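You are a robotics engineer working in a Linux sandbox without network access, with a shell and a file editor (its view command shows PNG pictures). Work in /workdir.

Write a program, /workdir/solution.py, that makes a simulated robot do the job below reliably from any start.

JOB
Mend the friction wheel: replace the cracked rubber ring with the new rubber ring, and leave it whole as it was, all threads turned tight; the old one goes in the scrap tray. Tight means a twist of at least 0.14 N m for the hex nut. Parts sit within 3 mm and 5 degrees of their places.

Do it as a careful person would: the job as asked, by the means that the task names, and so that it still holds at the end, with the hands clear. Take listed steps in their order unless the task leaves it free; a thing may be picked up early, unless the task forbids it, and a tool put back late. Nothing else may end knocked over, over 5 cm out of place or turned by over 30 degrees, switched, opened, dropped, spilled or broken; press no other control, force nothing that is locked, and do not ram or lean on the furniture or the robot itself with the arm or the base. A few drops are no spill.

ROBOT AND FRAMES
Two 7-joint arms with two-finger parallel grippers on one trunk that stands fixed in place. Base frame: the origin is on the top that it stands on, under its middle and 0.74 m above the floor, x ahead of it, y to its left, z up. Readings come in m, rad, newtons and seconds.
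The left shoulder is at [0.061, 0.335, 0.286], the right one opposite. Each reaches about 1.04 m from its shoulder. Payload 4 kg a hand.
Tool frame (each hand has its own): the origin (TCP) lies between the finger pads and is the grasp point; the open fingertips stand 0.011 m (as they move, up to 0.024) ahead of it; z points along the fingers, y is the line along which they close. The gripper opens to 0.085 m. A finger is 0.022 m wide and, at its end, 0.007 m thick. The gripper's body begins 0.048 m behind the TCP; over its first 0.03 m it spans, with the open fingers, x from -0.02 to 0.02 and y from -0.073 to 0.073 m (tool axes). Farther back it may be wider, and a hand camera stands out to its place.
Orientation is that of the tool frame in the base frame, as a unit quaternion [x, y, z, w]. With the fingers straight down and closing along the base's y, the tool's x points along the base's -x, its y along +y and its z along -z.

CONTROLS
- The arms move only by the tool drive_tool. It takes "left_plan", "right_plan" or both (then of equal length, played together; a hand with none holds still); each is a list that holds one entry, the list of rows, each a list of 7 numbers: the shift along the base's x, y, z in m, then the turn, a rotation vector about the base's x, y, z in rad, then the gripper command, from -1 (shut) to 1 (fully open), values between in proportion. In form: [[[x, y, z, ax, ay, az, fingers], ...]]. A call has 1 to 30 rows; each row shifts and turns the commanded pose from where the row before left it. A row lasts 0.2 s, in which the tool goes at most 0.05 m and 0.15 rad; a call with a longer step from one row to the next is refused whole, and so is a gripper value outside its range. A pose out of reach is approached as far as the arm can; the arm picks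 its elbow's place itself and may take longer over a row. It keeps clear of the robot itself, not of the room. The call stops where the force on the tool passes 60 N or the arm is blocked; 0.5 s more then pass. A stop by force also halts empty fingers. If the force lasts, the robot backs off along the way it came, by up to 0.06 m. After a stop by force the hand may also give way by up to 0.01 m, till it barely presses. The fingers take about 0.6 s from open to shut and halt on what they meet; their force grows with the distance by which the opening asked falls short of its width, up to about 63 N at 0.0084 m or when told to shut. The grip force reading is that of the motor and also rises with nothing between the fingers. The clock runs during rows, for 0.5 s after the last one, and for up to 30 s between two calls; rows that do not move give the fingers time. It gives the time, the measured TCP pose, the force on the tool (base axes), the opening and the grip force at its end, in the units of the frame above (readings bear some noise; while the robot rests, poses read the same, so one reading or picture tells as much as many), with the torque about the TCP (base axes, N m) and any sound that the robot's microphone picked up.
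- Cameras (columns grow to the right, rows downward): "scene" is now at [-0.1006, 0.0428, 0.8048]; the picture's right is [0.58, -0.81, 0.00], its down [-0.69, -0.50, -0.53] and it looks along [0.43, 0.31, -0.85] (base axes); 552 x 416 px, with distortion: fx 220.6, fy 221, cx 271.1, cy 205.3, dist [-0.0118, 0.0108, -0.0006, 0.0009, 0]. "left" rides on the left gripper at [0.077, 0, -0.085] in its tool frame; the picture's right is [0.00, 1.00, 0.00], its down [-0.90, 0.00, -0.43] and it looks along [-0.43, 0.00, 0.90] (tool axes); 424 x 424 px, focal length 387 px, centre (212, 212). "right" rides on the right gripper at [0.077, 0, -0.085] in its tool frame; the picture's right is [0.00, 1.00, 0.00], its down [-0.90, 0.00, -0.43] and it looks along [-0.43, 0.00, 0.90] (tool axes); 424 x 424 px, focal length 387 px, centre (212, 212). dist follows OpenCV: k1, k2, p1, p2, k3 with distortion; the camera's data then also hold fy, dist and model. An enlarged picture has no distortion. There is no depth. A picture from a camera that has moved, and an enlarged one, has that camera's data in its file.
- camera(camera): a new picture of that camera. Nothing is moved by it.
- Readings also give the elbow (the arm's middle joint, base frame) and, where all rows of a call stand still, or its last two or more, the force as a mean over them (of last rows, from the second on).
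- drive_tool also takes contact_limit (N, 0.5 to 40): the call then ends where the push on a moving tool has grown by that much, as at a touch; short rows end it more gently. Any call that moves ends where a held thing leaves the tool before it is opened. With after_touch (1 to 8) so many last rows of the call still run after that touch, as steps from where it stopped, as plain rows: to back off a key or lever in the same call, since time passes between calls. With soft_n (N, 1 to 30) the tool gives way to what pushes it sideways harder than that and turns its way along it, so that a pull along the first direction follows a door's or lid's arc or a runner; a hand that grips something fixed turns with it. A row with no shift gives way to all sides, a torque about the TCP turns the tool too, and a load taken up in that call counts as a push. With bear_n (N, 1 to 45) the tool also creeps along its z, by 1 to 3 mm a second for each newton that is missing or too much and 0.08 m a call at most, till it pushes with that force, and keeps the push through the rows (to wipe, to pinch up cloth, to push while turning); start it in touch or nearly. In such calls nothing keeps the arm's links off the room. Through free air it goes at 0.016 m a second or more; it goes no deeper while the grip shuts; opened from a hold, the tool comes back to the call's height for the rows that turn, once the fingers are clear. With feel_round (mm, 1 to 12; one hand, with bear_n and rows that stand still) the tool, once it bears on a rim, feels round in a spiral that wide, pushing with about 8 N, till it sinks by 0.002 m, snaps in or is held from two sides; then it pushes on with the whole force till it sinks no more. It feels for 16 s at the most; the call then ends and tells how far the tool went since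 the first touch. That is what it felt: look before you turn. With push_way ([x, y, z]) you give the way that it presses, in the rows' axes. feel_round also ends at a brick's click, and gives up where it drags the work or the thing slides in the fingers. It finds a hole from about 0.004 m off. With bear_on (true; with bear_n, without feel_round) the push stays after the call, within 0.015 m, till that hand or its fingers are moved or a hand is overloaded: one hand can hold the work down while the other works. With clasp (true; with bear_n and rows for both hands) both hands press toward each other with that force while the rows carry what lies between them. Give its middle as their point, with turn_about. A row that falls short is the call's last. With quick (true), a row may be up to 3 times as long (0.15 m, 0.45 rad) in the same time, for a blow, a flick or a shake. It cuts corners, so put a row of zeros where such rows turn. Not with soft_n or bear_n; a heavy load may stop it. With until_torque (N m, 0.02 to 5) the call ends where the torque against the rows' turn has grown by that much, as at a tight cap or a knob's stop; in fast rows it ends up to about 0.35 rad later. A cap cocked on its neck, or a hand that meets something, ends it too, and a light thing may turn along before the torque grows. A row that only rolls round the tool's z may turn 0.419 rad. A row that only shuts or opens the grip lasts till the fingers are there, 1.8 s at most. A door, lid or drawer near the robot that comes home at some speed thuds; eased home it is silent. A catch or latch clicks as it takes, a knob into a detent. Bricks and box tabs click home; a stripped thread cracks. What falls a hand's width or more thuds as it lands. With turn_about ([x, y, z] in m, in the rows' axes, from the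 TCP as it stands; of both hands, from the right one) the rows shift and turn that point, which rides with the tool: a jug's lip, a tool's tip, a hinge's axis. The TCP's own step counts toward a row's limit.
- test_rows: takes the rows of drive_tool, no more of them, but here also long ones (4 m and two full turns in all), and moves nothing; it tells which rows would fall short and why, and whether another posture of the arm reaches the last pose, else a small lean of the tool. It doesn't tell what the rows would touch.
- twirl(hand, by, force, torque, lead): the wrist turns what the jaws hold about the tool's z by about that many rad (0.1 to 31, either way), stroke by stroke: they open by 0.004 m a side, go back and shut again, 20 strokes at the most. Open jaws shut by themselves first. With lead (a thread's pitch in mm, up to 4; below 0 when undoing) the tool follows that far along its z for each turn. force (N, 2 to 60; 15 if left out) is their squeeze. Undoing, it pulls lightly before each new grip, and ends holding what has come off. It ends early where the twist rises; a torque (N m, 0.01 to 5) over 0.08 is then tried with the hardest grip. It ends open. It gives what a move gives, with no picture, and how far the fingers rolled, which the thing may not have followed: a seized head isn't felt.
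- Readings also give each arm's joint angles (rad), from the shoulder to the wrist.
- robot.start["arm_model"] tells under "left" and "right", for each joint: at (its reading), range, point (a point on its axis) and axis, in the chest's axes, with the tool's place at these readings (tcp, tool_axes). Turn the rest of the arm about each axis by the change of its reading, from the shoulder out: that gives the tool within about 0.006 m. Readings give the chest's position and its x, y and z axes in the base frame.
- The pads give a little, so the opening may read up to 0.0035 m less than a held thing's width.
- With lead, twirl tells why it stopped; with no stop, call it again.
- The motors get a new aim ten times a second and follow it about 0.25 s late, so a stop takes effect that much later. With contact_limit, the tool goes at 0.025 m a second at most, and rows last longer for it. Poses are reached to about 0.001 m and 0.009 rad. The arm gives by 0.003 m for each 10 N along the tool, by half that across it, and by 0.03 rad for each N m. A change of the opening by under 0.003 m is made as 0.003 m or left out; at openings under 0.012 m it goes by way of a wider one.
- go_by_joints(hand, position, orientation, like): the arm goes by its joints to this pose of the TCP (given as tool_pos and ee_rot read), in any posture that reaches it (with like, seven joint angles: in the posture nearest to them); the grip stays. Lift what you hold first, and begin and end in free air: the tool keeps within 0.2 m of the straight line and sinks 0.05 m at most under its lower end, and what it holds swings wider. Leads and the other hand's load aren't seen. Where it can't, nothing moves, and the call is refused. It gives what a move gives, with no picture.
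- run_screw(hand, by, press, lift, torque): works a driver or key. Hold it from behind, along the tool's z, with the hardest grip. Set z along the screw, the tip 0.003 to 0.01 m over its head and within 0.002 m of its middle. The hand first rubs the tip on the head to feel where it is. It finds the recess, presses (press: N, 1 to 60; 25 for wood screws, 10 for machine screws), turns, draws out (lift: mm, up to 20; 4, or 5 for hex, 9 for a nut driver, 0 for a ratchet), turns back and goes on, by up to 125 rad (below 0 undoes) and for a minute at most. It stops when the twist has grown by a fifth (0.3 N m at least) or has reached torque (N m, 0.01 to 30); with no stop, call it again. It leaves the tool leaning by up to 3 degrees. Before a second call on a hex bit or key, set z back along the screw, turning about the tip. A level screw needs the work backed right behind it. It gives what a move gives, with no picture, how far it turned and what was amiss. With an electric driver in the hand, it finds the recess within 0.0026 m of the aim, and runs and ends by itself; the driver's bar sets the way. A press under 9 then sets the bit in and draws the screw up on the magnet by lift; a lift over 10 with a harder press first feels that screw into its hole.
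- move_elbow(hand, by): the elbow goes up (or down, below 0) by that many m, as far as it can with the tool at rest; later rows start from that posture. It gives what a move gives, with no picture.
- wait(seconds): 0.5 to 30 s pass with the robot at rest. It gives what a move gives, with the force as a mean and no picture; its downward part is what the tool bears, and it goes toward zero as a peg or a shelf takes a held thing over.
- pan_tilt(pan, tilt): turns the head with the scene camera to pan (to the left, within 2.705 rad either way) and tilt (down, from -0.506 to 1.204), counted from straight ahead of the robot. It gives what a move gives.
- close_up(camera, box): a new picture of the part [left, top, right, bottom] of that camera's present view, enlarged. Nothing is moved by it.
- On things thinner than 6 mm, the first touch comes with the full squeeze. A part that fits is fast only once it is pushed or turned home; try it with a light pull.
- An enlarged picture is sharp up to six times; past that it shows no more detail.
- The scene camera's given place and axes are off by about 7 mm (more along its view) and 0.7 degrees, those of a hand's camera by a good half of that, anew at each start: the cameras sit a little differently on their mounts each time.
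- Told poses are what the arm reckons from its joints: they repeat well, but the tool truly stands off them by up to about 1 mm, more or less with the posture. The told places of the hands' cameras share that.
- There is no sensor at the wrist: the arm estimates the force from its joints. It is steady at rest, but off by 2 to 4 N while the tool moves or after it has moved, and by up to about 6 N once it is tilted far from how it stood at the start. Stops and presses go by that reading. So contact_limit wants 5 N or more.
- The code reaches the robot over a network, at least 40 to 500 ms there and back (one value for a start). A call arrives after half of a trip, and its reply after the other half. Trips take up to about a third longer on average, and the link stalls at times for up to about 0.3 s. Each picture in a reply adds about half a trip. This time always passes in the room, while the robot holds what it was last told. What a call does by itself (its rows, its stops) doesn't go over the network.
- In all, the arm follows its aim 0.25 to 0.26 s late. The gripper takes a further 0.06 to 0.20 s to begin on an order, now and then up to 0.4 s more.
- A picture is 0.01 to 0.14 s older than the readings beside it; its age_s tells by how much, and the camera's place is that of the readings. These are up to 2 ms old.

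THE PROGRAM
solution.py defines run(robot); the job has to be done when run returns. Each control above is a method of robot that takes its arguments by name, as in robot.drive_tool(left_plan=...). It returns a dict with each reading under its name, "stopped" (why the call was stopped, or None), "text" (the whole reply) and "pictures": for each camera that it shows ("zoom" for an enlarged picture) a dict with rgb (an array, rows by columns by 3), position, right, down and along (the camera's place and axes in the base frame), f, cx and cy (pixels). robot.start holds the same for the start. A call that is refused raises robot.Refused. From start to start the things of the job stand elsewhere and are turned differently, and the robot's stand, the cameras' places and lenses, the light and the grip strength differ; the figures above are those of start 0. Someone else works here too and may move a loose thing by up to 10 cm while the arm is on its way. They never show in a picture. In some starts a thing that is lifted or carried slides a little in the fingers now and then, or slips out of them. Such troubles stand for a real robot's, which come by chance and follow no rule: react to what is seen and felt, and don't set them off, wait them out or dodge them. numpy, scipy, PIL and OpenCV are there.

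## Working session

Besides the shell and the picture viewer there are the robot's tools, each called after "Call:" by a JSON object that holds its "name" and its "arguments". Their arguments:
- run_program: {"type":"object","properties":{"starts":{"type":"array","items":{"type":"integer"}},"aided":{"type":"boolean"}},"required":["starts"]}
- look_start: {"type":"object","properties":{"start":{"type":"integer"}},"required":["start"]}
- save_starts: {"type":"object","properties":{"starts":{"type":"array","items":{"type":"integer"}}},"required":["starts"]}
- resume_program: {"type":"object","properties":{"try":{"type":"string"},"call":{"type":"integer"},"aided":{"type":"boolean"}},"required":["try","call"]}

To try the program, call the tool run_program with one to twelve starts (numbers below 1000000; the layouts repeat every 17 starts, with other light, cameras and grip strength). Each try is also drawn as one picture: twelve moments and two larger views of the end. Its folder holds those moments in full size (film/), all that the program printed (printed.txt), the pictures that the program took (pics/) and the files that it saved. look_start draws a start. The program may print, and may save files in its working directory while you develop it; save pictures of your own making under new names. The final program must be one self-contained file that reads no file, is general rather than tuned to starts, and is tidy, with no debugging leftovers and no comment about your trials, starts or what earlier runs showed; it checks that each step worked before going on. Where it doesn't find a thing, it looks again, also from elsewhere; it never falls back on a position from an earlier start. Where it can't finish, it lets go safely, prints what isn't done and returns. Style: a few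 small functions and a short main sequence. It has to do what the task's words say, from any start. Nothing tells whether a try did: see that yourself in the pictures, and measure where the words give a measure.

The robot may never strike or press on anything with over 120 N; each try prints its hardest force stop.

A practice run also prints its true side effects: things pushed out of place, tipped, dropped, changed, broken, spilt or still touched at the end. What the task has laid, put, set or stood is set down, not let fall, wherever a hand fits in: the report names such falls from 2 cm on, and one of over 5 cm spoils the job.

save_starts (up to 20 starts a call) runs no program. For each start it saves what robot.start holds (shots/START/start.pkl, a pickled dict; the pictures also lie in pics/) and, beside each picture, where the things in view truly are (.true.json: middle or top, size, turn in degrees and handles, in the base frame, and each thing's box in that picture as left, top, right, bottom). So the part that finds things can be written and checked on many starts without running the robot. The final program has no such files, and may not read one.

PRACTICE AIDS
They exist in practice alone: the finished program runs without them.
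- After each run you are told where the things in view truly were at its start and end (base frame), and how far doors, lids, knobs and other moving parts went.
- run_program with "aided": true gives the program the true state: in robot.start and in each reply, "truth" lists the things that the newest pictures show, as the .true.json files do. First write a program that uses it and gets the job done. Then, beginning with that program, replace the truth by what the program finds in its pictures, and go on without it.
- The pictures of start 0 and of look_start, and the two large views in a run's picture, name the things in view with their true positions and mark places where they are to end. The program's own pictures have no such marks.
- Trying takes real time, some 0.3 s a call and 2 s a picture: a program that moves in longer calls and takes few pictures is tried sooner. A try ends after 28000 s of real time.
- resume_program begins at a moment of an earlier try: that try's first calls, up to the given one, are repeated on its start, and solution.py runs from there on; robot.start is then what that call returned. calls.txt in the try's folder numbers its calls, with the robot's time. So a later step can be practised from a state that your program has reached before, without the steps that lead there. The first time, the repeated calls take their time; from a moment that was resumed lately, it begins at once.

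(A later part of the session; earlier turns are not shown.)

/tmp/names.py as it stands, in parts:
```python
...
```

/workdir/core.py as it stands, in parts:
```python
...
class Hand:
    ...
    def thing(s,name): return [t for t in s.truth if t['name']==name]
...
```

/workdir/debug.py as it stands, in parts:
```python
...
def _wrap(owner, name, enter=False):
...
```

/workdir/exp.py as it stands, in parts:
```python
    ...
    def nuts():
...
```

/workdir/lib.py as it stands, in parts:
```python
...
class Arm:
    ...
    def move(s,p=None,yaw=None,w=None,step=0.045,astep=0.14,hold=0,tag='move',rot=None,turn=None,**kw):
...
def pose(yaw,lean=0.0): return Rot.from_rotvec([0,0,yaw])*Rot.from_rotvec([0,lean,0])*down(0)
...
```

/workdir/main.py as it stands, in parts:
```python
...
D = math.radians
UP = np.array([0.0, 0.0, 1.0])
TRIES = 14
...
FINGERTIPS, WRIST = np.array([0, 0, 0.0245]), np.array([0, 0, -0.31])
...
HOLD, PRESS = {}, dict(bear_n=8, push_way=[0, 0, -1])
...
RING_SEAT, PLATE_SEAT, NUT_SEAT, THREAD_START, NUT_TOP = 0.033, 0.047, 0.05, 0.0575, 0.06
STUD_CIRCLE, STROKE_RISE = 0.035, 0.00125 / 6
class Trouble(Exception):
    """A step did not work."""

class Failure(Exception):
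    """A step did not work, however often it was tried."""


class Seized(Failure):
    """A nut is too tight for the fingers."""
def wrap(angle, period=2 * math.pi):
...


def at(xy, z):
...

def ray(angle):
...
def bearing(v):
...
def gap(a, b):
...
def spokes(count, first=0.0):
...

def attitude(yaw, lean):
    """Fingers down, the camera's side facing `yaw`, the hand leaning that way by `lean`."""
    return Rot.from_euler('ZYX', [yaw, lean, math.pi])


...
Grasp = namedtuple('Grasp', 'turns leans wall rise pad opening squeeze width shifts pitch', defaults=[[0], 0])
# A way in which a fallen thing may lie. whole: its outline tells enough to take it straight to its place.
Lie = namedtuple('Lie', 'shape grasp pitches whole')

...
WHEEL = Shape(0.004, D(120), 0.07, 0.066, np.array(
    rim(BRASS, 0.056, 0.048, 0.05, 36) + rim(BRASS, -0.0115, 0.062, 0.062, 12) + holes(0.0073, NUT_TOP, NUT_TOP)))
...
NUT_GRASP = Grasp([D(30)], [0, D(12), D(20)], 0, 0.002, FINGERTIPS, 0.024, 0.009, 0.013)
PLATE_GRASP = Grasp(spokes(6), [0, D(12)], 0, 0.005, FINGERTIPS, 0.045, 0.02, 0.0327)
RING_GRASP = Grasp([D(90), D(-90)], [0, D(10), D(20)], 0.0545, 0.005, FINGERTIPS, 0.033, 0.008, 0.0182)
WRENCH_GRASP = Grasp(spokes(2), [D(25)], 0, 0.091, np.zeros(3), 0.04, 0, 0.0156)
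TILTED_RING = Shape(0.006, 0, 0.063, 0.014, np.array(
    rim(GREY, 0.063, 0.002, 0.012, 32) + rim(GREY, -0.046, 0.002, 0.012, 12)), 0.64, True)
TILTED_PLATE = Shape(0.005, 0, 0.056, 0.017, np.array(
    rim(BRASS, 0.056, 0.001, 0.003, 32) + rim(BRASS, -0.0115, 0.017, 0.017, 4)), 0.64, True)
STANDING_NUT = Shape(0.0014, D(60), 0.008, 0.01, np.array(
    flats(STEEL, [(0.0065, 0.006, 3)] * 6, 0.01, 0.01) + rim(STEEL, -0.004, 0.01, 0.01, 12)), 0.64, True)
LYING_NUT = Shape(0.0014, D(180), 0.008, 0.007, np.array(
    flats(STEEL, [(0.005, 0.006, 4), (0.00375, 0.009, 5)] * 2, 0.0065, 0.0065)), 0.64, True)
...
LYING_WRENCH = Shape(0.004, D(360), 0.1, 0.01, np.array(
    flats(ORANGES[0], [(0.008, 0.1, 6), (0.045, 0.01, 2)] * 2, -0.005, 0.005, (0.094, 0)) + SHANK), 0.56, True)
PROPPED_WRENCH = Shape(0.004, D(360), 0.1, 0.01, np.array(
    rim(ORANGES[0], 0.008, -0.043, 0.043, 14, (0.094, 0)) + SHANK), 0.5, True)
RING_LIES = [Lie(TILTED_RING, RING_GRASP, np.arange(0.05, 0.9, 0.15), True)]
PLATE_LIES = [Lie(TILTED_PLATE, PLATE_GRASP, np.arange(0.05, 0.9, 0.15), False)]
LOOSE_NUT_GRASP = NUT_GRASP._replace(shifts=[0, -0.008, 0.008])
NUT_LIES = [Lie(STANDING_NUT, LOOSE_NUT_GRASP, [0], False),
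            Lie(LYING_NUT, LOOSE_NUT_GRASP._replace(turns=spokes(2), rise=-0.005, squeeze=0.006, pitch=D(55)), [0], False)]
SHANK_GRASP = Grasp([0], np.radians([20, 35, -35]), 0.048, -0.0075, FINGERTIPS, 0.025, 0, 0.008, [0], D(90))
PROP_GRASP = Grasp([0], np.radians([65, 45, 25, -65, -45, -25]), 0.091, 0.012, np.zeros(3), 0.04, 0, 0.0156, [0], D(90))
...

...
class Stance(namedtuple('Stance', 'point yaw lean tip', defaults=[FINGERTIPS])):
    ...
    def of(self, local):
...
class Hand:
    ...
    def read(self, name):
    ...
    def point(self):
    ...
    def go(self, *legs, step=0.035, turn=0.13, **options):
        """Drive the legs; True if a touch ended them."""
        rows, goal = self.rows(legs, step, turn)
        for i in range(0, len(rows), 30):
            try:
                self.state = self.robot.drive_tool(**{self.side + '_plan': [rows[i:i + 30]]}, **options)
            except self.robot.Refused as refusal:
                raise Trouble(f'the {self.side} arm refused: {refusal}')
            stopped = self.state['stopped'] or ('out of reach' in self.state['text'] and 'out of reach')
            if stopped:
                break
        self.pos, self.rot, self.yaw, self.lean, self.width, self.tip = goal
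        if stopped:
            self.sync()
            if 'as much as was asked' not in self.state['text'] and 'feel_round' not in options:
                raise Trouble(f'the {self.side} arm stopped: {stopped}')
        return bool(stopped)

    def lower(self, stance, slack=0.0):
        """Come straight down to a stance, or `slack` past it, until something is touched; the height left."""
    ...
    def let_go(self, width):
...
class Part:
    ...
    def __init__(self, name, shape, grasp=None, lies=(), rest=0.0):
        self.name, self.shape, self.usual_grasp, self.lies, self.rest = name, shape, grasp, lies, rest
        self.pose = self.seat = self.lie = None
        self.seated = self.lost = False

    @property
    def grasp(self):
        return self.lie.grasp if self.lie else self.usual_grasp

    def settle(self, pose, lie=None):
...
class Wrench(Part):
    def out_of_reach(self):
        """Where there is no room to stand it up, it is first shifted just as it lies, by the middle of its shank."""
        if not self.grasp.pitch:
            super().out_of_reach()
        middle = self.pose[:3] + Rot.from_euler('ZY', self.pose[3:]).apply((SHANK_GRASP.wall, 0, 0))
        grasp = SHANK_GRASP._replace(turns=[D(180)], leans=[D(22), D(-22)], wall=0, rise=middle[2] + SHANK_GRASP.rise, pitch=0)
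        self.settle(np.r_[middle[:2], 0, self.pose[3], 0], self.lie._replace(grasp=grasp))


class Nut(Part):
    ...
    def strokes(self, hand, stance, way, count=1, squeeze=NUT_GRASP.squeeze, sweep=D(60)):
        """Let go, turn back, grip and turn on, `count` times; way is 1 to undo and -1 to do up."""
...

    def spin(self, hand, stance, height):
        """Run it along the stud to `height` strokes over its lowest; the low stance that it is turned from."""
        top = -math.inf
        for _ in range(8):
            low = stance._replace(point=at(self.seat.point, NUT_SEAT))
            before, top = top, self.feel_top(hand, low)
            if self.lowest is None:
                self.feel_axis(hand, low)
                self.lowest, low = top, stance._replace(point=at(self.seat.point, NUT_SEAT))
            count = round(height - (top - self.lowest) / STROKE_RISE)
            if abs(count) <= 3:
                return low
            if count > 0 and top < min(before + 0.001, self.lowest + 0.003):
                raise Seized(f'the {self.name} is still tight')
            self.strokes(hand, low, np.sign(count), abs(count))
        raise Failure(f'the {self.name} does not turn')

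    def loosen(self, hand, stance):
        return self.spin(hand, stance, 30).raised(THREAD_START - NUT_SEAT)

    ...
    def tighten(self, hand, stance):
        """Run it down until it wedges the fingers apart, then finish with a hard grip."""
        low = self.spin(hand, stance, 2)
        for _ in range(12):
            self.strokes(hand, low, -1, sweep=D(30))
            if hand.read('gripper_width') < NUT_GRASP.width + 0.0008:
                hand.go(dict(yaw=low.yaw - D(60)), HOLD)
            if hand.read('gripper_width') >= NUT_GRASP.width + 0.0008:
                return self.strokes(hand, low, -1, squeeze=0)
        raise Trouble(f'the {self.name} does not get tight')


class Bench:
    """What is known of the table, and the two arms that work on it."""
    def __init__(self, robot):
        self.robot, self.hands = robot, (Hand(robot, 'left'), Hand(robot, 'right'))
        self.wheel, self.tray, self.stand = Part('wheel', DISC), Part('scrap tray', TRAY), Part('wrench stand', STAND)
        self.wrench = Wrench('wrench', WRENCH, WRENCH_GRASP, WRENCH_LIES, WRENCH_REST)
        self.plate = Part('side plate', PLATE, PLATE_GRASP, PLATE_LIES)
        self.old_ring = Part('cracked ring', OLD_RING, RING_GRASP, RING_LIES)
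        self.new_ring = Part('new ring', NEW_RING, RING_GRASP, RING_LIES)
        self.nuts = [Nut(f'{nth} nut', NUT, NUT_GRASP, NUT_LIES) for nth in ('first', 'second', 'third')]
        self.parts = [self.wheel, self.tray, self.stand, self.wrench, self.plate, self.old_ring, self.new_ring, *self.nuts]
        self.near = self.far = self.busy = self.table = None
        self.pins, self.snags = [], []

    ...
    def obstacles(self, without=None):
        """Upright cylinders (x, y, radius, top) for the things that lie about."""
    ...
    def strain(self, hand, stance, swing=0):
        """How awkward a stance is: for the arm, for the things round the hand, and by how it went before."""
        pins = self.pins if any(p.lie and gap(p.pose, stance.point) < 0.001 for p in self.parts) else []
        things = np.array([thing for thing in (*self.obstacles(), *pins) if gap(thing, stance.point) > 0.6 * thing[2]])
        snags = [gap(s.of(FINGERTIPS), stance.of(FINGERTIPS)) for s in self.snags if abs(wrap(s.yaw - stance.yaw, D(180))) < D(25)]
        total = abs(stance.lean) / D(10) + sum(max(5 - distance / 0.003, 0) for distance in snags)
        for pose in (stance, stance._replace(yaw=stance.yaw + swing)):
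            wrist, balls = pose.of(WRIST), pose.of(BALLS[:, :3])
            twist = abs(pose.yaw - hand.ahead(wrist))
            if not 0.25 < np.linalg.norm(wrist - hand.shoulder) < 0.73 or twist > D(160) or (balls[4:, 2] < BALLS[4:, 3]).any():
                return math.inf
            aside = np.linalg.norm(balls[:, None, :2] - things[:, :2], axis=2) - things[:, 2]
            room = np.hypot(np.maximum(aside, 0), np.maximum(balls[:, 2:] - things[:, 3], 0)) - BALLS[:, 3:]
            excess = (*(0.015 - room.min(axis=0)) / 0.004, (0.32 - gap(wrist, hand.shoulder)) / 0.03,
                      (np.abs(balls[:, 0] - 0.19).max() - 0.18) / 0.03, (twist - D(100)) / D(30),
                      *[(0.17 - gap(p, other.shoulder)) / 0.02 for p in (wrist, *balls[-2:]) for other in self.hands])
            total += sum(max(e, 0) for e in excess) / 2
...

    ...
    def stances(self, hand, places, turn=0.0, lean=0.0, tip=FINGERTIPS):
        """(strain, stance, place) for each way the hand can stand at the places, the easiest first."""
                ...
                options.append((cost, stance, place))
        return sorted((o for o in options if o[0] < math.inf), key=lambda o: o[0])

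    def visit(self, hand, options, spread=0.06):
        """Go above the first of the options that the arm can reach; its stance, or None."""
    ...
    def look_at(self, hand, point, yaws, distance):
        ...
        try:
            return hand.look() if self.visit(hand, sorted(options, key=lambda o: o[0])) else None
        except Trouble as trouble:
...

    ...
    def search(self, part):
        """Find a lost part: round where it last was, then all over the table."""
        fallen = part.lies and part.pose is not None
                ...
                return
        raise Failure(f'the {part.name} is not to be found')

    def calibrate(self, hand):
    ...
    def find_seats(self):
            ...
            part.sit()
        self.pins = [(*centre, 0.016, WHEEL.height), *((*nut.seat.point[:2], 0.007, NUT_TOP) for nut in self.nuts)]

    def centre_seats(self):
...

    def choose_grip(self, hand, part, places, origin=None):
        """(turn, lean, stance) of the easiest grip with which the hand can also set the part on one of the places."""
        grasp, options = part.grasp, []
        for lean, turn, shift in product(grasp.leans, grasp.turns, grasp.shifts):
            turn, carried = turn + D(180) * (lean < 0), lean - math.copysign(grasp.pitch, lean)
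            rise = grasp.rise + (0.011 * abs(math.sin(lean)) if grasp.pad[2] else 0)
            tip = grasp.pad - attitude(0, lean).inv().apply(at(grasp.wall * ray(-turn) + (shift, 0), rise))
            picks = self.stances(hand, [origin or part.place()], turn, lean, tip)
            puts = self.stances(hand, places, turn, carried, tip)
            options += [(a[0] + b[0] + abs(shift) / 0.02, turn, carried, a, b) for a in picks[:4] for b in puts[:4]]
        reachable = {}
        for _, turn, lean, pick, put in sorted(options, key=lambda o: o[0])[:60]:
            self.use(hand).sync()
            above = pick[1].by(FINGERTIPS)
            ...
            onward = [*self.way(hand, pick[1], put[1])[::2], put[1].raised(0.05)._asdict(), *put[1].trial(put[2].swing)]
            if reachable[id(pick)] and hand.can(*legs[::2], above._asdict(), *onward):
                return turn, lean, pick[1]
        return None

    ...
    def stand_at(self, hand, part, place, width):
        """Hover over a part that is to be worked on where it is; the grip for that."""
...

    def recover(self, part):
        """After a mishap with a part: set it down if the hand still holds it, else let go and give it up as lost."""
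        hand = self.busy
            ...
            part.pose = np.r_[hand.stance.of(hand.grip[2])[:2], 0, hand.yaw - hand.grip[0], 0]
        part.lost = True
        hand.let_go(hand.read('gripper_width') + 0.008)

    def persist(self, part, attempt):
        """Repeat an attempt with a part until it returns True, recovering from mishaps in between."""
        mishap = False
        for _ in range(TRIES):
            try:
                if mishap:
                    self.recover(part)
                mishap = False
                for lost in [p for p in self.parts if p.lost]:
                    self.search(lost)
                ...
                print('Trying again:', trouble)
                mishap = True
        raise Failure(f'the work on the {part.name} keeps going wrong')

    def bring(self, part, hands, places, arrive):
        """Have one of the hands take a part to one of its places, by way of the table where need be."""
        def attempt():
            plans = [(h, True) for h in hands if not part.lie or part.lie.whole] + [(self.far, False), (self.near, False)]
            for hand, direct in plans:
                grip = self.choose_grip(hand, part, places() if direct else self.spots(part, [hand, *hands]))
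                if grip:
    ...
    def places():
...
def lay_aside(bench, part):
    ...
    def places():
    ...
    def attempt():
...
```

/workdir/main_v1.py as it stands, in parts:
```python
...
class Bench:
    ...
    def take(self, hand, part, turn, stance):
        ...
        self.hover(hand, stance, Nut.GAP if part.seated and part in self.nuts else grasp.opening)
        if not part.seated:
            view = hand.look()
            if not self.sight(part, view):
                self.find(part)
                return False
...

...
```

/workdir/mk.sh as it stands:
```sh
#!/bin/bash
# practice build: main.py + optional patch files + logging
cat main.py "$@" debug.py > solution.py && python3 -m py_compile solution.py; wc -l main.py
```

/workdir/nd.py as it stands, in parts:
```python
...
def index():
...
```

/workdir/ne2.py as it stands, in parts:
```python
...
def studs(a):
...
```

View /tmp/m.png

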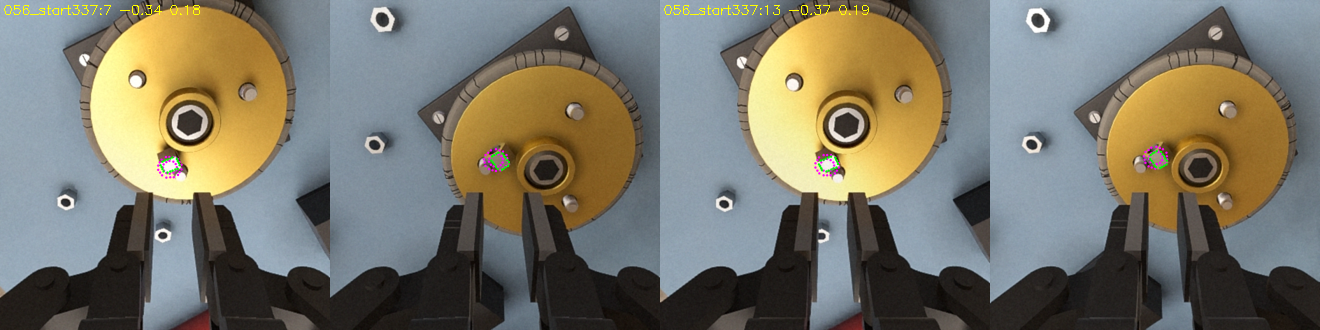

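```bash
cd /workdir && cp main.py main_v8.py && python3 - <<'E'
s=open('main.py').read()
def rep(a,b,n=1):
    global s
    assert s.count(a)==n,(s.count(a),a)
    s=s.replace(a,b)
rep('''class Failure(Exception):''','''class Stopped(Trouble):
    """An arm did not get to the end of a move."""


class Failure(Exception):''')
rep("raise Trouble(f'the {self.side} arm refused: {refusal}')","raise Stopped(f'the {self.side} arm refused: {refusal}')")
rep("raise Trouble(f'the {self.side} arm stopped: {stopped}')","raise Stopped(f'the {self.side} arm stopped: {stopped}')")
rep("""# A way in which a fallen thing may lie. whole: its outline tells enough to take it straight to its place.
Lie = namedtuple('Lie', 'shape grasp pitches whole')""","""# A way in which a fallen thing may lie, with its grasps, the best first.
# whole: its outline tells enough to take it straight to its place.
Lie = namedtuple('Lie', 'shape grasps pitches whole')""")
rep("Lie(TILTED_RING, RING_GRASP,","Lie(TILTED_RING, [RING_GRASP],")
rep("Lie(TILTED_PLATE, PLATE_GRASP,","Lie(TILTED_PLATE, [PLATE_GRASP],")
rep("""NUT_LIES = [Lie(STANDING_NUT, LOOSE_NUT_GRASP, [0], False),
            Lie(LYING_NUT, LOOSE_NUT_GRASP._replace(turns=spokes(2), rise=-0.005, squeeze=0.006, pitch=D(55)), [0], False)]
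""","""SIDE_GRASP = LOOSE_NUT_GRASP._replace(turns=spokes(2), rise=-0.005, squeeze=0.006, pitch=D(55))
END_GRASP = Grasp(spokes(2, D(90)), [0, D(12)], 0, -0.005, FINGERTIPS, 0.02, 0.004, 0.01, np.linspace(-0.012, 0.012, 7))
NUT_LIES = [Lie(STANDING_NUT, [LOOSE_NUT_GRASP], [0], False), Lie(LYING_NUT, [SIDE_GRASP, END_GRASP], [0], False)]
""")
rep("anywhere=True), WRENCH_GRASP,","anywhere=True), [WRENCH_GRASP],")
rep("Lie(LYING_WRENCH, SHANK_GRASP,","Lie(LYING_WRENCH, [SHANK_GRASP],")
rep("Lie(PROPPED_WRENCH, PROP_GRASP,","Lie(PROPPED_WRENCH, [PROP_GRASP],")
rep("self.pose = self.seat = self.lie = None","self.pose = self.seat = self.lie = self.grasp = None")
rep("""    def grasp(self):
        return self.lie.grasp if self.lie else self.usual_grasp""","""    def grasps(self):
        return self.lie.grasps if self.lie else [self.usual_grasp]""")
rep("if not self.grasp.pitch:","if not self.grasps[0].pitch:")
rep("self.lie._replace(grasp=grasp)","self.lie._replace(grasps=[grasp])")
# spin
rep('''    def spin(self, hand, stance, height):
        """Run it along the stud to `height` strokes over its lowest; the low stance that it is turned from."""''',
'''    def spin(self, hand, stance, way, height):
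        """Run it that way along the stud, to `height` strokes over its lowest; the low stance that it is turned from."""''')
rep("""            count = round(height - (top - self.lowest) / STROKE_RISE)
            if abs(count) <= 3:
                return low
            if count > 0 and top < min(before + 0.001, self.lowest + 0.003):
                raise Seized(f'the {self.name} is still tight')
            self.strokes(hand, low, np.sign(count), abs(count))
""","""            count = way * round(height - (top - self.lowest) / STROKE_RISE)
            tight = abs(top - before) < 0.001 and top < self.lowest + 0.003
            if tight and way > 0:
                raise Seized(f'the {self.name} is still tight')
            if tight or count <= 3:
                return low
            self.strokes(hand, low, way, count)
""")
rep("self.spin(hand, stance, 30)","self.spin(hand, stance, 1, 30)")
rep("self.spin(hand, stance, 2)","self.spin(hand, stance, -1, 2)")
# strain / risk
rep('''        """How awkward a stance is: for the arm, for the things round the hand, and by how it went before."""
        pins = self.pins if any(p.lie and gap(p.pose, stance.point) < 0.001 for p in self.parts) else []
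        things = np.array([thing for thing in (*self.obstacles(), *pins) if gap(thing, stance.point) > 0.6 * thing[2]])
        snags = [gap(s.of(FINGERTIPS), stance.of(FINGERTIPS)) for s in self.snags if abs(wrap(s.yaw - stance.yaw, D(180))) < D(25)]
        total = abs(stance.lean) / D(10) + sum(max(5 - distance / 0.003, 0) for distance in snags)
''','''        """How awkward a stance is, for the arm and for the things round the hand."""
        things = np.array([thing for thing in self.obstacles() if gap(thing, stance.point) > 0.6 * thing[2]])
        total = abs(stance.lean) / D(10)
''')
rep('''        self.pins = [(*centre, 0.016, WHEEL.height), *((*nut.seat.point[:2], 0.007, NUT_TOP) for nut in self.nuts)]
''','')
rep("self.pins, self.snags = [], []","self.snags = []")
rep('''    def choose_grip(self, hand, part, places, origin=None):
        """(turn, lean, stance) of the easiest grip with which the hand can also set the part on one of the places."""
        grasp, options = part.grasp, []
        for lean, turn, shift in product(grasp.leans, grasp.turns, grasp.shifts):
            turn, carried = turn + D(180) * (lean < 0), lean - math.copysign(grasp.pitch, lean)
            rise = grasp.rise + (0.011 * abs(math.sin(lean)) if grasp.pad[2] else 0)
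            tip = grasp.pad - attitude(0, lean).inv().apply(at(grasp.wall * ray(-turn) + (shift, 0), rise))
            picks = self.stances(hand, [origin or part.place()], turn, lean, tip)
            puts = self.stances(hand, places, turn, carried, tip)
            options += [(a[0] + b[0] + abs(shift) / 0.02, turn, carried, a, b) for a in picks[:4] for b in puts[:4]]
        reachable = {}
        for _, turn, lean, pick, put in sorted(options, key=lambda o: o[0])[:60]:
''','''    def risk(self, part, grasp, stance):
        """How likely the fingers are to snag: where they did before or, for a fallen part, on the wheel, hub or studs."""
        alike = [snag for snag in self.snags if abs(wrap(snag.yaw - stance.yaw, D(180))) < D(25)]
        total = sum(max(7 - gap(snag.of(FINGERTIPS), stance.of(FINGERTIPS)) / 0.002, 0) for snag in alike)
        pins = [(self.plate.seat.point, 0.063, RING_SEAT), (self.plate.seat.point, 0.016, WHEEL.height),
                *((nut.seat.point, 0.0075 if nut.seated else 0.004, NUT_TOP) for nut in self.nuts)]
        tips = stance.of(FINGERTIPS + [(x, y * (grasp.opening / 2 + 0.0035), 0) for x in (-0.008, 0, 0.008) for y in (-1, 1)])
        overlaps = [radius + 0.005 - gap(tip, axis) for tip in tips for axis, radius, top in pins if tip[2] < top and part.lie]
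        return total + max([0, *overlaps]) / 0.0003

    def grips(self, hand, part, grasp, origin, places):
        """(cost, turn, lean, pick, put) for the ways of taking a part from its origin to one of the places."""
        for lean, turn, shift in product(grasp.leans, grasp.turns, grasp.shifts):
            turn, carried = turn + D(180) * (lean < 0), lean - math.copysign(grasp.pitch, lean)
            rise = grasp.rise + (0.011 * abs(math.sin(lean)) if grasp.pad[2] else 0)
            tip = grasp.pad - attitude(0, lean).inv().apply(at(grasp.wall * ray(-turn) + (shift, 0), rise))
            picks = easiest((strain + self.risk(part, grasp, stance), stance, place)
                            for strain, stance, place in self.stances(hand, [origin], turn, lean, tip))
            for pick, put in product(picks[:4], self.stances(hand, places, turn, carried, tip)[:4]):
                yield pick[0] + put[0] + abs(shift) / 0.02, turn, carried, pick, put

    def choose_grip(self, hand, part, places, origin=None):
        """(turn, lean, stance) of the easiest grip with which the hand can also set the part on one of the places."""
        options = easiest((cost + 15 * rank, grasp, *grip) for rank, grasp in enumerate(part.grasps)
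                          for cost, *grip in self.grips(hand, part, grasp, origin or part.place(), places))
        reachable = {}
        for _, part.grasp, turn, lean, pick, put in options[:60]:
''')
rep("""def attitude(yaw, lean):""",'''def easiest(options):
    """Tuples in the order of their first item, a cost; those that cannot be done are left out."""
    return sorted((option for option in options if option[0] < math.inf), key=lambda option: option[0])


def attitude(yaw, lean):''')
rep("return sorted((o for o in options if o[0] < math.inf), key=lambda o: o[0])","return easiest(options)")
rep("self.visit(hand, sorted(options, key=lambda o: o[0]))","self.visit(hand, easiest(options))")
# recover
rep('''    def recover(self, part):
        """After a mishap with a part: set it down if the hand still holds it, else let go and give it up as lost."""''',
'''    def recover(self, part, mishap):
        """Set the part down if the hand still holds it; else let go, and give it up as lost unless it is likely to be seated."""''')
rep("""        part.lost = True
        hand.let_go(hand.read('gripper_width') + 0.008)""","""        part.lost = not (part.seated and isinstance(mishap, Stopped))
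        hand.let_go(hand.read('gripper_width') + 0.008)""")
rep("""        mishap = False
        for _ in range(TRIES):
            try:
                if mishap:
                    self.recover(part)
                mishap = False
""","""        mishap = None
        for _ in range(TRIES):
            try:
                if mishap:
                    self.recover(part, mishap)
                mishap = None
""")
rep("                mishap = True\n","                mishap = trouble\n")
rep("""        raise Failure(f'the {part.name} is not to be found')
""","""        if not part.seated:
            raise Failure(f'the {part.name} is not to be found')
        part.lost = False
""")
rep('''"""Find a lost part: round where it last was, then all over the table."""''','''"""Find a lost part: round where it last was, then all over the table. One that was seated may still be."""''')
open('main.py','w').write(s)
E
python3 names.py; ./mk.sh; grep -n "" runs/056_start337/calls.txt | sed -n '283,292p'; grep -n "PRINT\|>> search" runs/056_start337/log.txt | sed -n 3,5p; cat slipn.py fast.py
```

```text
undefined set()
unused {'run', '__init__'}
1244 main.py
283:283 663.1 s drive_tool
284:284 666.1 s drive_tool
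285:285 667.5 s drive_tool
286:286 668.9 s drive_tool
287:287 669.8 s drive_tool
288:288 670.8 s drive_tool
289:289 673.8 s drive_tool
290:290 675.2 s drive_tool
291:291 676.6 s drive_tool
292:292 677.5 s drive_tool
476:PRINT Trying again: the left arm stopped: stopped in row 8 (left hand): the held thing left the tool; the commanded pose is now the measured one
480:>> search  third nut t=884
506:PRINT Trying again: the grip on the third nut failed

SLIP = dict(nut=0.45, most=1)


def run(robot):
    bench = Bench(robot)
    try:
        bench.survey()
        loosen_nuts(bench)
        bench.find_seats()
        for part in (*bench.nuts, bench.plate):
            g = bench.choose_grip(bench.far, part, bench.spots(part, [bench.far]))
            log('SPOTS', [s.point[:2] for s in bench.spots(part, [bench.far])])
        bench.choose_grip(bench.far, bench.old_ring, [Place(at(bench.tray.pose, 0.004), spokes(12))])
        bench.choose_grip(bench.far, bench.old_ring, bench.spots(bench.old_ring, bench.hands))
        bench.choose_grip(bench.far, bench.new_ring, [bench.new_ring.seat])
        bench.choose_grip(bench.use(bench.near), bench.new_ring, bench.spots(bench.new_ring, bench.hands))
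    except Trouble as trouble:
        print('Not done:', trouble)
```

```bash
cd /workdir && python3 - <<'E'
s=open('main.py').read()
def rep(a,b,n=1):
    global s
    assert s.count(a)==n,(s.count(a),a)
    s=s.replace(a,b)
rep("def grips(self, hand, part, grasp, origin, places):","def ways_to_take(self, hand, part, grasp, origin, places):")
rep("in self.grips(hand, part, grasp,","in self.ways_to_take(hand, part, grasp,")
rep("for _, part.grasp, turn, lean, pick, put in options[:60]:","for _, grasp, turn, lean, pick, put in options[:60]:")
rep("""*onward):
                return turn""","""*onward):
                part.grasp = grasp
                return turn""")
open('main.py','w').write(s)
E
cat > r337.py <<'E'


def take_the_wheel_apart(bench):
    for nut, xy in zip(bench.nuts, ((0.26, -0.119), (0.3186, -0.181), (0.205, -0.224))):
        nut.settle(np.r_[xy, 0, 0, 0])
    bench.stand.pose = bench.wrench.pose * (1, 1, 0, 1, 0)
    bench.nuts[2].lost = True
    lay_aside(bench, bench.nuts[2])
    raise Failure('ENOUGH')
_sv = Bench.survey
def _sv1(s):
    h = s.hands[0]; h.go(dict(point=h.point + UP * 0.08))
    s.robot.start['pictures']['scene'] = s.robot.camera(camera='scene')['pictures']['scene']
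    _sv(s)
Bench.survey = _sv1
E
./mk.sh r337.py; sed -n 376,381p runs/056_start337/calls.txt
```

```text
1245 main.py
376 879.8 s drive_tool
377 880.0 s test_rows
378 882.1 s drive_tool
379 884.3 s drive_tool
380 884.5 s test_rows
381 888.3 s drive_tool
```

Call:
{"name": "resume_program", "arguments": {"try": "runs/056_start337", "call": 379, "aided": true}}

```text
start 337: the program ran to its end; ended at 1637 s after 323 calls; force stops 0; side effects: none; picture: runs/057_start337/film.png
truly, at the start (base frame, m): new rubber ring middle [0.275, -0.407, 0.007], turned 164.0 degrees; side plate middle [0.2, -0.22, 0.056], turned 90.0 degrees; cracked rubber ring middle [0.2, -0.22, 0.04], turned 90.0 degrees; scrap top [0.286, 0.085, 0.004], turned 106.0 degrees; scrap tray middle [0.286, 0.085, 0.015], turned 106.0 degrees
truly, at the end (base frame, m): new rubber ring middle [0.275, -0.407, 0.007], turned 164.0 degrees; side plate middle [0.199, -0.22, 0.056], turned 90.0 degrees; hex nut middle [0.216, -0.204, 0.057], turned 20.0 degrees; hex nut middle [0.261, -0.119, 0.005], turned 32.0 degrees; hex nut middle [0.319, -0.181, 0.005], turned 90.0 degrees; cracked rubber ring middle [0.2, -0.22, 0.04], turned 90.0 degrees; scrap top [0.286, 0.085, 0.004], turned 106.0 degrees; scrap tray middle [0.286, 0.085, 0.015], turned 106.0 degrees
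Trying again: the grip on the third nut failed
Trying again: the grip on the third nut failed
Trying again: the grip on the third nut failed
Trying again: the grip on the third nut failed
Trying again: the grip on the third nut failed
Trying again: the grip on the third nut failed
Trying again: the grip on the third nut failed
Trying again: the grip on the third nut failed
Trying again: the grip on the third nut failed
Trying again: the grip on the third nut failed
Trying again: the grip on the third nut failed
Trying again: the grip on the third nut failed
Trying again: the grip on the third nut failed
Trying again: the grip on the third nut failed
Giving up, as the work on the third nut keeps going wrong. Not done: take the wheel apart, change the ring, put the wheel together, tighten the nuts
```

```bash
cd /workdir; grep calibrate runs/057_start337/log.txt; grep -E -B1 -A6 ">> take" runs/057_start337/log.txt | grep -vE "PRINT|recover|^--|choose_grip" | cut -c1-135 | head -70; grep "lie1 close" runs/057_start337/log.txt | head -5
```

```text
<< calibrate  left -> None [ 0.1994 -0.2202  0.     -1.159   0.    ] [-2.6836  3.8803  2.1164 -2.6791  1.6839  2.3194]
<< calibrate  right -> None [ 0.1989 -0.2212  0.     -1.1763  0.    ] [-2.8349 -0.1885 -0.8813 -2.3887  3.4584  3.7336]
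>> take  left third nut 0.0000 -0.6109 [ 0.2184 -0.2013  0.057 ] y-0 l20 t=977
   #48 drive l t=982 tip [ 0.227  -0.2014  0.096 ] y-0 l20 w0.0245 g0 F [0 0 0] q [ 0.9  0.9 -0.5 -1.2]  
   #49 drive l t=985 tip [ 0.2187 -0.2007  0.0558] y-0 l20 w0.0245 g0 F [1 2 0] q [ 0.9  1.  -0.5 -1.2] contact_limit=7 stopped in row 
   #50 drive l t=986 tip [ 0.2189 -0.2017  0.06  ] y-0 l20 w0.0071 g1 F [2 1 2] q [ 0.9  1.  -0.5 -1.2]  
   #51 drive l t=989 tip [ 0.2263 -0.2014  0.1068] y-0 l20 w0.0149 g0 F [0 0 0] q [ 0.9  0.9 -0.5 -1.2]  
>> take  left third nut 0.0000 -0.6109 [ 0.2156 -0.203   0.0576] y10 l20 t=1029
   #66 drive l t=1034 tip [ 0.2236 -0.2011  0.0971] y10 l20 w0.0239 g0 F [1 1 1] q [ 0.9  0.9 -0.4 -1.3]  
   #67 drive l t=1037 tip [ 0.216  -0.2034  0.0584] y10 l20 w0.0239 g1 F [0 1 0] q [ 0.9  0.9 -0.4 -1.3] contact_limit=7 stopped in row
   #68 drive l t=1038 tip [ 0.2165 -0.2034  0.0616] y10 l20 w0.0065 g0 F [3 1 2] q [ 0.9  0.9 -0.4 -1.3]  
   #69 drive l t=1040 tip [ 0.2238 -0.2028  0.1097] y10 l20 w0.0143 g0 F [ 1  1 -2] q [ 0.9  0.9 -0.4 -1.3]  
>> take  left third nut 4.7124 0.0000 [ 0.2158 -0.2036  0.057 ] y-80 l0 t=1082
   #84 drive l t=1086 tip [ 0.2137 -0.1925  0.0915] y-80 l-0 w0.0205 g0 F [ 0  0 -1] q [ 0.9  0.8 -0.6 -0.3]  
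   #85 drive l t=1089 tip [ 0.2164 -0.203   0.0683] y-81 l0 w0.0205 g0 F [1 3 0] q [ 0.9  0.9 -0.6 -0.3] contact_limit=7 stopped in row
   #86 drive l t=1090 tip [ 0.216  -0.2032  0.0705] y-81 l-0 w0.0205 g0 F [ 0  1 -2] q [ 0.9  0.9 -0.6 -0.3]  
   #87 drive l t=1092 tip [ 0.2161 -0.2032  0.0683] y-80 l0 w0.0205 g0 F [0 2 0] q [ 0.9  0.9 -0.6 -0.3] contact_limit=7 stopped in row
   #88 drive l t=1092 tip [ 0.2155 -0.2029  0.071 ] y-80 l0 w0.0205 g0 F [ 0  2 -2] q [ 0.9  0.9 -0.6 -0.3]  
>> take  left third nut 0.0000 -0.6109 [ 0.2157 -0.2033  0.0571] y12 l20 t=1110
   #104 drive l t=1114 tip [ 0.2234 -0.2016  0.0958] y11 l20 w0.0245 g0 F [ 0  1 -2] q [ 0.9  0.9 -0.4 -1.3]  
   #105 drive l t=1117 tip [ 0.2155 -0.2033  0.0584] y11 l20 w0.0245 g0 F [1 2 0] q [ 0.9  0.9 -0.4 -1.3] contact_limit=7 stopped in ro
   #106 drive l t=1119 tip [ 0.2156 -0.2037  0.0621] y12 l20 w0.0059 g0 F [2 2 0] q [ 0.9  0.9 -0.4 -1.3]  
   #107 drive l t=1121 tip [ 0.223  -0.201   0.1095] y12 l20 w0.0139 g0 F [ 0  0 -2] q [ 0.9  0.9 -0.4 -1.4]  
>> take  left third nut 4.7124 0.0000 [ 0.2154 -0.2038  0.0573] y-77 l0 t=1170
   #128 drive l t=1174 tip [ 0.2128 -0.1924  0.0916] y-77 l-0 w0.0201 g0 F [ 0  2 -2] q [ 0.9  0.8 -0.6 -0.3]  
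   #129 drive l t=1177 tip [ 0.2153 -0.2033  0.0683] y-77 l-0 w0.0201 g0 F [1 2 1] q [ 1.   0.9 -0.6 -0.4] contact_limit=7 stopped in r
   #130 drive l t=1178 tip [ 0.2153 -0.2034  0.0717] y-77 l-0 w0.0201 g0 F [-1  1 -2] q [ 1.   0.9 -0.6 -0.4]  
   #131 drive l t=1180 tip [ 0.2161 -0.204   0.0684] y-77 l0 w0.0201 g0 F [0 2 0] q [ 0.9  0.9 -0.6 -0.3] contact_limit=7 stopped in ro
   #132 drive l t=1181 tip [ 0.2158 -0.204   0.0715] y-77 l0 w0.0201 g0 F [ 1  1 -2] q [ 0.9  0.9 -0.6 -0.3]  
>> take  left third nut 0.0000 -0.6109 [ 0.2154 -0.2036  0.0569] y14 l20 t=1198
   #148 drive l t=1203 tip [ 0.2231 -0.2018  0.0959] y14 l20 w0.0239 g0 F [ 1  0 -1] q [ 0.8  0.9 -0.4 -1.4]  
   #149 drive l t=1206 tip [ 0.2151 -0.2035  0.0589] y13 l20 w0.0239 g1 F [ 2  1 -1] q [ 0.8  0.9 -0.4 -1.4] contact_limit=7 stopped in
   #150 drive l t=1208 tip [ 0.2152 -0.2037  0.0627] y13 l20 w0.0065 g0 F [2 2 2] q [ 0.8  0.9 -0.4 -1.4]  
   #151 drive l t=1210 tip [ 0.2226 -0.202   0.1104] y13 l20 w0.0143 g0 F [ 1  0 -2] q [ 0.8  0.8 -0.4 -1.4]  
>> take  left third nut 4.7124 0.0000 [ 0.2154 -0.2039  0.057 ] y-76 l0 t=1261
   #172 drive l t=1265 tip [ 0.2127 -0.1931  0.092 ] y-76 l-0 w0.0205 g0 F [ 1  1 -1] q [ 0.9  0.8 -0.6 -0.4]  
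   #173 drive l t=1268 tip [ 0.2152 -0.2031  0.0684] y-76 l0 w0.0205 g0 F [-1  1 -1] q [ 1.   0.9 -0.6 -0.4] contact_limit=7 stopped in
   #174 drive l t=1269 tip [ 0.2152 -0.203   0.0718] y-76 l0 w0.0205 g0 F [-1  0 -2] q [ 1.   0.9 -0.6 -0.4]  
   #175 drive l t=1270 tip [ 0.2157 -0.204   0.0684] y-76 l0 w0.0205 g0 F [1 2 0] q [ 1.   0.9 -0.6 -0.4] contact_limit=7 stopped in ro
   #176 drive l t=1271 tip [ 0.2155 -0.2042  0.0717] y-76 l0 w0.0205 g0 F [ 1  1 -1] q [ 1.   0.9 -0.6 -0.4]  
>> take  left third nut 0.0000 -0.6109 [ 0.2154 -0.2042  0.0575] y15 l20 t=1289
   #192 drive l t=1294 tip [ 0.2151 -0.2039  0.0959] y15 l20 w0.0245 g0 F [ 2  1 -1] q [ 0.9  0.9 -0.4 -1.4]  
   #193 drive l t=1297 tip [ 0.2159 -0.2053  0.0624] y15 l20 w0.0245 g0 F [ 0  0 -1] q [ 0.9  0.9 -0.4 -1.4] contact_limit=7 stopped in
   #194 drive l t=1298 tip [ 0.216  -0.2043  0.0653] y15 l20 w0.0245 g0 F [ 2  0 -3] q [ 0.9  0.9 -0.4 -1.4]  
   #195 drive l t=1299 tip [ 0.2155 -0.2049  0.0632] y15 l20 w0.0245 g0 F [ 1  1 -2] q [ 0.9  0.9 -0.4 -1.4] contact_limit=7 stopped in
   #196 drive l t=1300 tip [ 0.215  -0.2041  0.0661] y15 l20 w0.0245 g0 F [ 1  1 -3] q [ 0.9  0.9 -0.4 -1.4]  
>> take  left third nut 0.0000 -0.6109 [ 0.2154 -0.2042  0.0577] y14 l20 t=1342
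   #212 drive l t=1347 tip [ 0.2228 -0.2022  0.0962] y14 l20 w0.0245 g0 F [ 0  0 -2] q [ 0.9  0.9 -0.4 -1.4]  
   #213 drive l t=1350 tip [ 0.2153 -0.2041  0.0592] y15 l20 w0.0245 g0 F [2 2 0] q [ 0.9  0.9 -0.4 -1.4] contact_limit=7 stopped in ro
   #214 drive l t=1352 tip [ 0.2154 -0.2048  0.0627] y14 l20 w0.0059 g0 F [2 1 1] q [ 0.9  0.9 -0.4 -1.4]  
   #215 drive l t=1354 tip [ 0.2232 -0.2021  0.1105] y15 l20 w0.0139 g0 F [ 1  0 -2] q [ 0.9  0.8 -0.4 -1.4]  
>> take  left third nut 0.0000 -0.6109 [ 0.2154 -0.2045  0.0575] y19 l20 t=1393
   #230 drive l t=1398 tip [ 0.2148 -0.2038  0.0959] y19 l20 w0.0239 g0 F [ 2  0 -1] q [ 0.9  0.8 -0.4 -1.5]  
   #231 drive l t=1401 tip [ 0.2155 -0.2047  0.0626] y19 l20 w0.0239 g0 F [1 3 0] q [ 0.9  0.9 -0.4 -1.4] contact_limit=7 stopped in ro
   #232 drive l t=1402 tip [ 0.2153 -0.2054  0.066 ] y19 l20 w0.0239 g0 F [ 2  1 -1] q [ 0.9  0.9 -0.4 -1.4]  
   #233 drive l t=1404 tip [ 0.2156 -0.2041  0.0624] y20 l20 w0.0239 g0 F [ 0  1 -2] q [ 0.9  0.9 -0.4 -1.4] contact_limit=7 stopped in
   #234 drive l t=1405 tip [ 0.2158 -0.2042  0.0656] y20 l20 w0.0239 g0 F [1 2 0] q [ 0.9  0.9 -0.4 -1.4]  
   #235 drive l t=1406 tip [ 0.2156 -0.2041  0.0676] y20 l20 w0.0059 g0 F [ 1  1 -3] q [ 0.9  0.9 -0.4 -1.4]  
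>> take  left third nut 4.7124 0.0000 [ 0.2154 -0.2046  0.0574] y-71 l0 t=1459
   #257 drive l t=1463 tip [ 0.2118 -0.1934  0.0924] y-71 l0 w0.0201 g0 F [ 0  2 -1] q [ 1.   0.8 -0.6 -0.4]  
   #258 drive l t=1466 tip [ 0.2146 -0.2034  0.0683] y-72 l-0 w0.0201 g0 F [0 3 1] q [ 1.   0.9 -0.6 -0.4] contact_limit=7 stopped in r
   #259 drive l t=1467 tip [ 0.2156 -0.2042  0.0718] y-72 l-0 w0.0201 g0 F [ 0  1 -2] q [ 1.   0.8 -0.6 -0.4]  
   #260 drive l t=1469 tip [ 0.2142 -0.205   0.0683] y-72 l0 w0.0201 g0 F [ 2  1 -2] q [ 1.   0.9 -0.6 -0.4] contact_limit=7 stopped in
   #261 drive l t=1470 tip [ 0.2144 -0.2048  0.0714] y-71 l-0 w0.0201 g0 F [-1  1 -1] q [ 1.   0.9 -0.6 -0.4]  
>> take  left third nut 0.0000 -0.6109 [ 0.2151 -0.2046  0.0576] y18 l20 t=1510
   #277 drive l t=1515 tip [ 0.2154 -0.2036  0.0966] y18 l20 w0.0239 g0 F [ 2  1 -2] q [ 0.9  0.8 -0.4 -1.4]  
   #278 drive l t=1518 tip [ 0.2154 -0.2055  0.0627] y18 l20 w0.0236 g0 F [ 2  2 -1] q [ 0.9  0.9 -0.4 -1.4] contact_limit=7 stopped in
   #279 drive l t=1518 tip [ 0.2148 -0.2056  0.0656] y18 l20 w0.0239 g0 F [ 1  1 -2] q [ 0.9  0.9 -0.4 -1.4]  
   #280 drive l t=1520 tip [ 0.2154 -0.2044  0.0627] y18 l20 w0.0239 g0 F [ 1  3 -1] q [ 0.9  0.9 -0.4 -1.4] contact_limit=7 stopped in
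   #281 drive l t=1521 tip [ 0.2158 -0.2045  0.0662] y19 l20 w0.0239 g0 F [ 1  1 -1] q [ 0.9  0.9 -0.4 -1.4]  
>> take  left third nut 0.0000 -0.6109 [ 0.2154 -0.2045  0.0575] y19 l20 t=1564
   #297 drive l t=1569 tip [ 0.2229 -0.2013  0.0964] y19 l20 w0.0239 g0 F [ 1  2 -1] q [ 0.9  0.8 -0.4 -1.4]  
FALLEN 4 third nut lie1 close 0.80 [ 0.2184 -0.2013  0.057 ] [-0.  0.] 0s [([0.219, -0.201, 0.057], -86.0, 90)]
FALLEN 8 third nut lie1 close 0.84 [ 0.2156 -0.203   0.0576] [10.  0.] 0s [([0.217, -0.202, 0.057], 9.0, 90)]
FALLEN 12 third nut lie1 close 0.83 [ 0.2158 -0.2036  0.057 ] [10.  0.] 0s [([0.217, -0.203, 0.057], 13.0, 90)]
FALLEN 14 third nut lie1 close 0.76 [ 0.2157 -0.2033  0.0571] [12.  0.] 0s [([0.217, -0.203, 0.057], 14.0, 90)]
FALLEN 16 third nut lie1 close 0.53 [ 0.2253 -0.1897  0.0122] [-74.   0.] 0s [([0.217, -0.204, 0.057], 14.0, 90)]
```

```bash
cd /workdir && python3 - <<'E'
s=open('main.py').read()
def rep(a,b,n=1):
    global s
    assert s.count(a)==n,(s.count(a),a)
    s=s.replace(a,b)
rep("""# A way in which a fallen thing may lie, with its grasps, the best first.
# whole: its outline tells enough to take it straight to its place.
Lie = namedtuple('Lie', 'shape grasps pitches whole')""","""# A way in which a fallen thing may lie. whole: its outline tells enough to take it straight to its place.
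Lie = namedtuple('Lie', 'shape grasp pitches whole')""")
import re
s=re.sub(r"(Lie\([^\[\n]*?), \[(\w+_GRASP)\],",r"\1, \2,",s)
a=s.index("LOOSE_NUT_GRASP = "); b=s.index("SHANK_GRASP = ")
s=s[:a]+"""LOOSE_NUT_GRASP = NUT_GRASP._replace(shifts=[0, -0.008])
NUDGE = LOOSE_NUT_GRASP._replace(turns=spokes(12), leans=[0], rise=0.0065, opening=0)
NUT_LIES = [Lie(STANDING_NUT, LOOSE_NUT_GRASP, [0], False),
            Lie(LYING_NUT, LOOSE_NUT_GRASP._replace(turns=spokes(2), rise=-0.005, squeeze=0.006, pitch=D(55)), [0], False)]
"""+s[b:]
rep("self.pose = self.seat = self.lie = self.grasp = None","self.pose = self.seat = self.lie = None")
rep("""    def grasps(self):
        return self.lie.grasps if self.lie else [self.usual_grasp]""","""    def grasp(self):
        return self.lie.grasp if self.lie else self.usual_grasp""")
rep("if not self.grasps[0].pitch:","if not self.grasp.pitch:")
rep("self.lie._replace(grasps=[grasp])","self.lie._replace(grasp=grasp)")
rep("def risk(self, part, grasp, stance):","def risk(self, part, stance):")
rep("y * (grasp.opening / 2 + 0.0035), 0) for x in (-0.008, 0, 0.008) for y in (-1, 1)])","y * (part.grasp.opening / 2 + 0.0035), 0) for x in (-0.008, 0, 0.008) for y in (-1, 1)])")
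rep("self.risk(part, grasp, stance)","self.risk(part, stance)")
rep("def ways_to_take(self, hand, part, grasp, origin, places):","def ways_to_take(self, hand, part, origin, places):")
rep('''one of the places."""
        for lean, turn, shift in product(grasp.leans''','''one of the places."""
        grasp = part.grasp
        for lean, turn, shift in product(grasp.leans''')
rep("""        options = easiest((cost + 15 * rank, grasp, *grip) for rank, grasp in enumerate(part.grasps)
                          for cost, *grip in self.ways_to_take(hand, part, grasp, origin or part.place(), places))
        reachable = {}
        for _, grasp, turn, lean, pick, put in options[:60]:
""","""        reachable = {}
        for _, turn, lean, pick, put in easiest(self.ways_to_take(hand, part, origin or part.place(), places))[:60]:
""")
rep("                part.grasp = grasp\n","")
rep('''    def recover(self, part, mishap):''','''    def nudge(self, hand, nut):
        """Draw a nut out of a tight spot, under the shut fingertips, toward the nearest open place."""
        (cells, room), seat = self.table, self.old_ring.seat
        between_studs = seat.point[:2] + STUD_CIRCLE * ray(np.array(seat.angles[::3]))
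        goals = between_studs if nut.pose[2] > 0.02 else [*cells[room > 0.065], self.tray.pose]
        way = at(0.025 * ray(bearing(min(goals, key=lambda goal: gap(goal, nut.pose))[:2] - nut.pose[:2])), 0)
        nut.lie, self.snags = nut.lie._replace(grasp=NUDGE), []
        stance = self.stand_at(hand, nut, nut.place(), 0)[2]
        pressed = stance.point + UP * (hand.lower(stance, 0.006) - 0.002)
        hand.go(dict(point=pressed), HOLD, dict(point=pressed + way), HOLD, step=0.005, contact_limit=25)
        hand.let_go(NUT_GRASP.opening)
        nut.lost = True

    def recover(self, part, mishap):''')
rep("""        def attempt():
            plans =""","""        def attempt():
            if part in self.nuts and part.lie and any(gap(snag.point, part.pose) < 0.012 for snag in self.snags):
                return self.nudge(self.far, part)
            plans =""")
open('main.py','w').write(s)
E
python3 names.py; grep -n "Lie(" main.py; sed -i 's/^def take_the_wheel_apart(bench):/def take_the_wheel_apart(bench):\n    bench.far.wheel[3] = D(-60); bench.find_seats()/' r337.py; cat >> debug.py <<'E'
_wrap(Bench, 'nudge', True)
E
./mk.sh r337.py
```

```text
undefined set()
unused {'__init__', 'run'}
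155:RING_LIES = [Lie(TILTED_RING, RING_GRASP, np.arange(0.05, 0.9, 0.15), True)]
156:PLATE_LIES = [Lie(TILTED_PLATE, PLATE_GRASP, np.arange(0.05, 0.9, 0.15), False)]
159:NUT_LIES = [Lie(STANDING_NUT, LOOSE_NUT_GRASP, [0], False),
160:            Lie(LYING_NUT, LOOSE_NUT_GRASP._replace(turns=spokes(2), rise=-0.005, squeeze=0.006, pitch=D(55)), [0], False)]
163:WRENCH_LIES = [Lie(WRENCH._replace(clear=0.64, anywhere=True), WRENCH_GRASP, [0], False),
164:               Lie(LYING_WRENCH, SHANK_GRASP, np.arange(-0.8, 0.5, 0.2), False),
165:               Lie(PROPPED_WRENCH, PROP_GRASP, np.arange(-0.55, -0.1, 0.14), False)]
1257 main.py
```

Call:
{"name": "resume_program", "arguments": {"try": "runs/056_start337", "call": 379, "aided": true}}

```text
start 337: the program ran to its end; ended at 1189 s after 135 calls; force stops 0; side effects: none; picture: runs/058_start337/film.png
truly, at the start (base frame, m): new rubber ring middle [0.275, -0.407, 0.007], turned 164.0 degrees; side plate middle [0.2, -0.22, 0.056], turned 90.0 degrees; cracked rubber ring middle [0.2, -0.22, 0.04], turned 90.0 degrees; scrap top [0.286, 0.085, 0.004], turned 106.0 degrees; scrap tray middle [0.286, 0.085, 0.015], turned 106.0 degrees
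truly, at the end (base frame, m): new rubber ring middle [0.275, -0.407, 0.007], turned 164.0 degrees; side plate middle [0.2, -0.221, 0.056], turned 89.0 degrees; hex nut middle [0.341, -0.24, 0.005], turned -120.0 degrees; hex nut middle [0.319, -0.181, 0.005], turned 90.0 degrees; cracked rubber ring middle [0.2, -0.22, 0.04], turned 90.0 degrees; scrap top [0.286, 0.085, 0.004], turned 106.0 degrees; scrap tray middle [0.286, 0.085, 0.015], turned 106.0 degrees
Trying again: the grip on the third nut failed
Giving up, as ENOUGH. Not done: take the wheel apart, change the ring, put the wheel together, tighten the nuts
```

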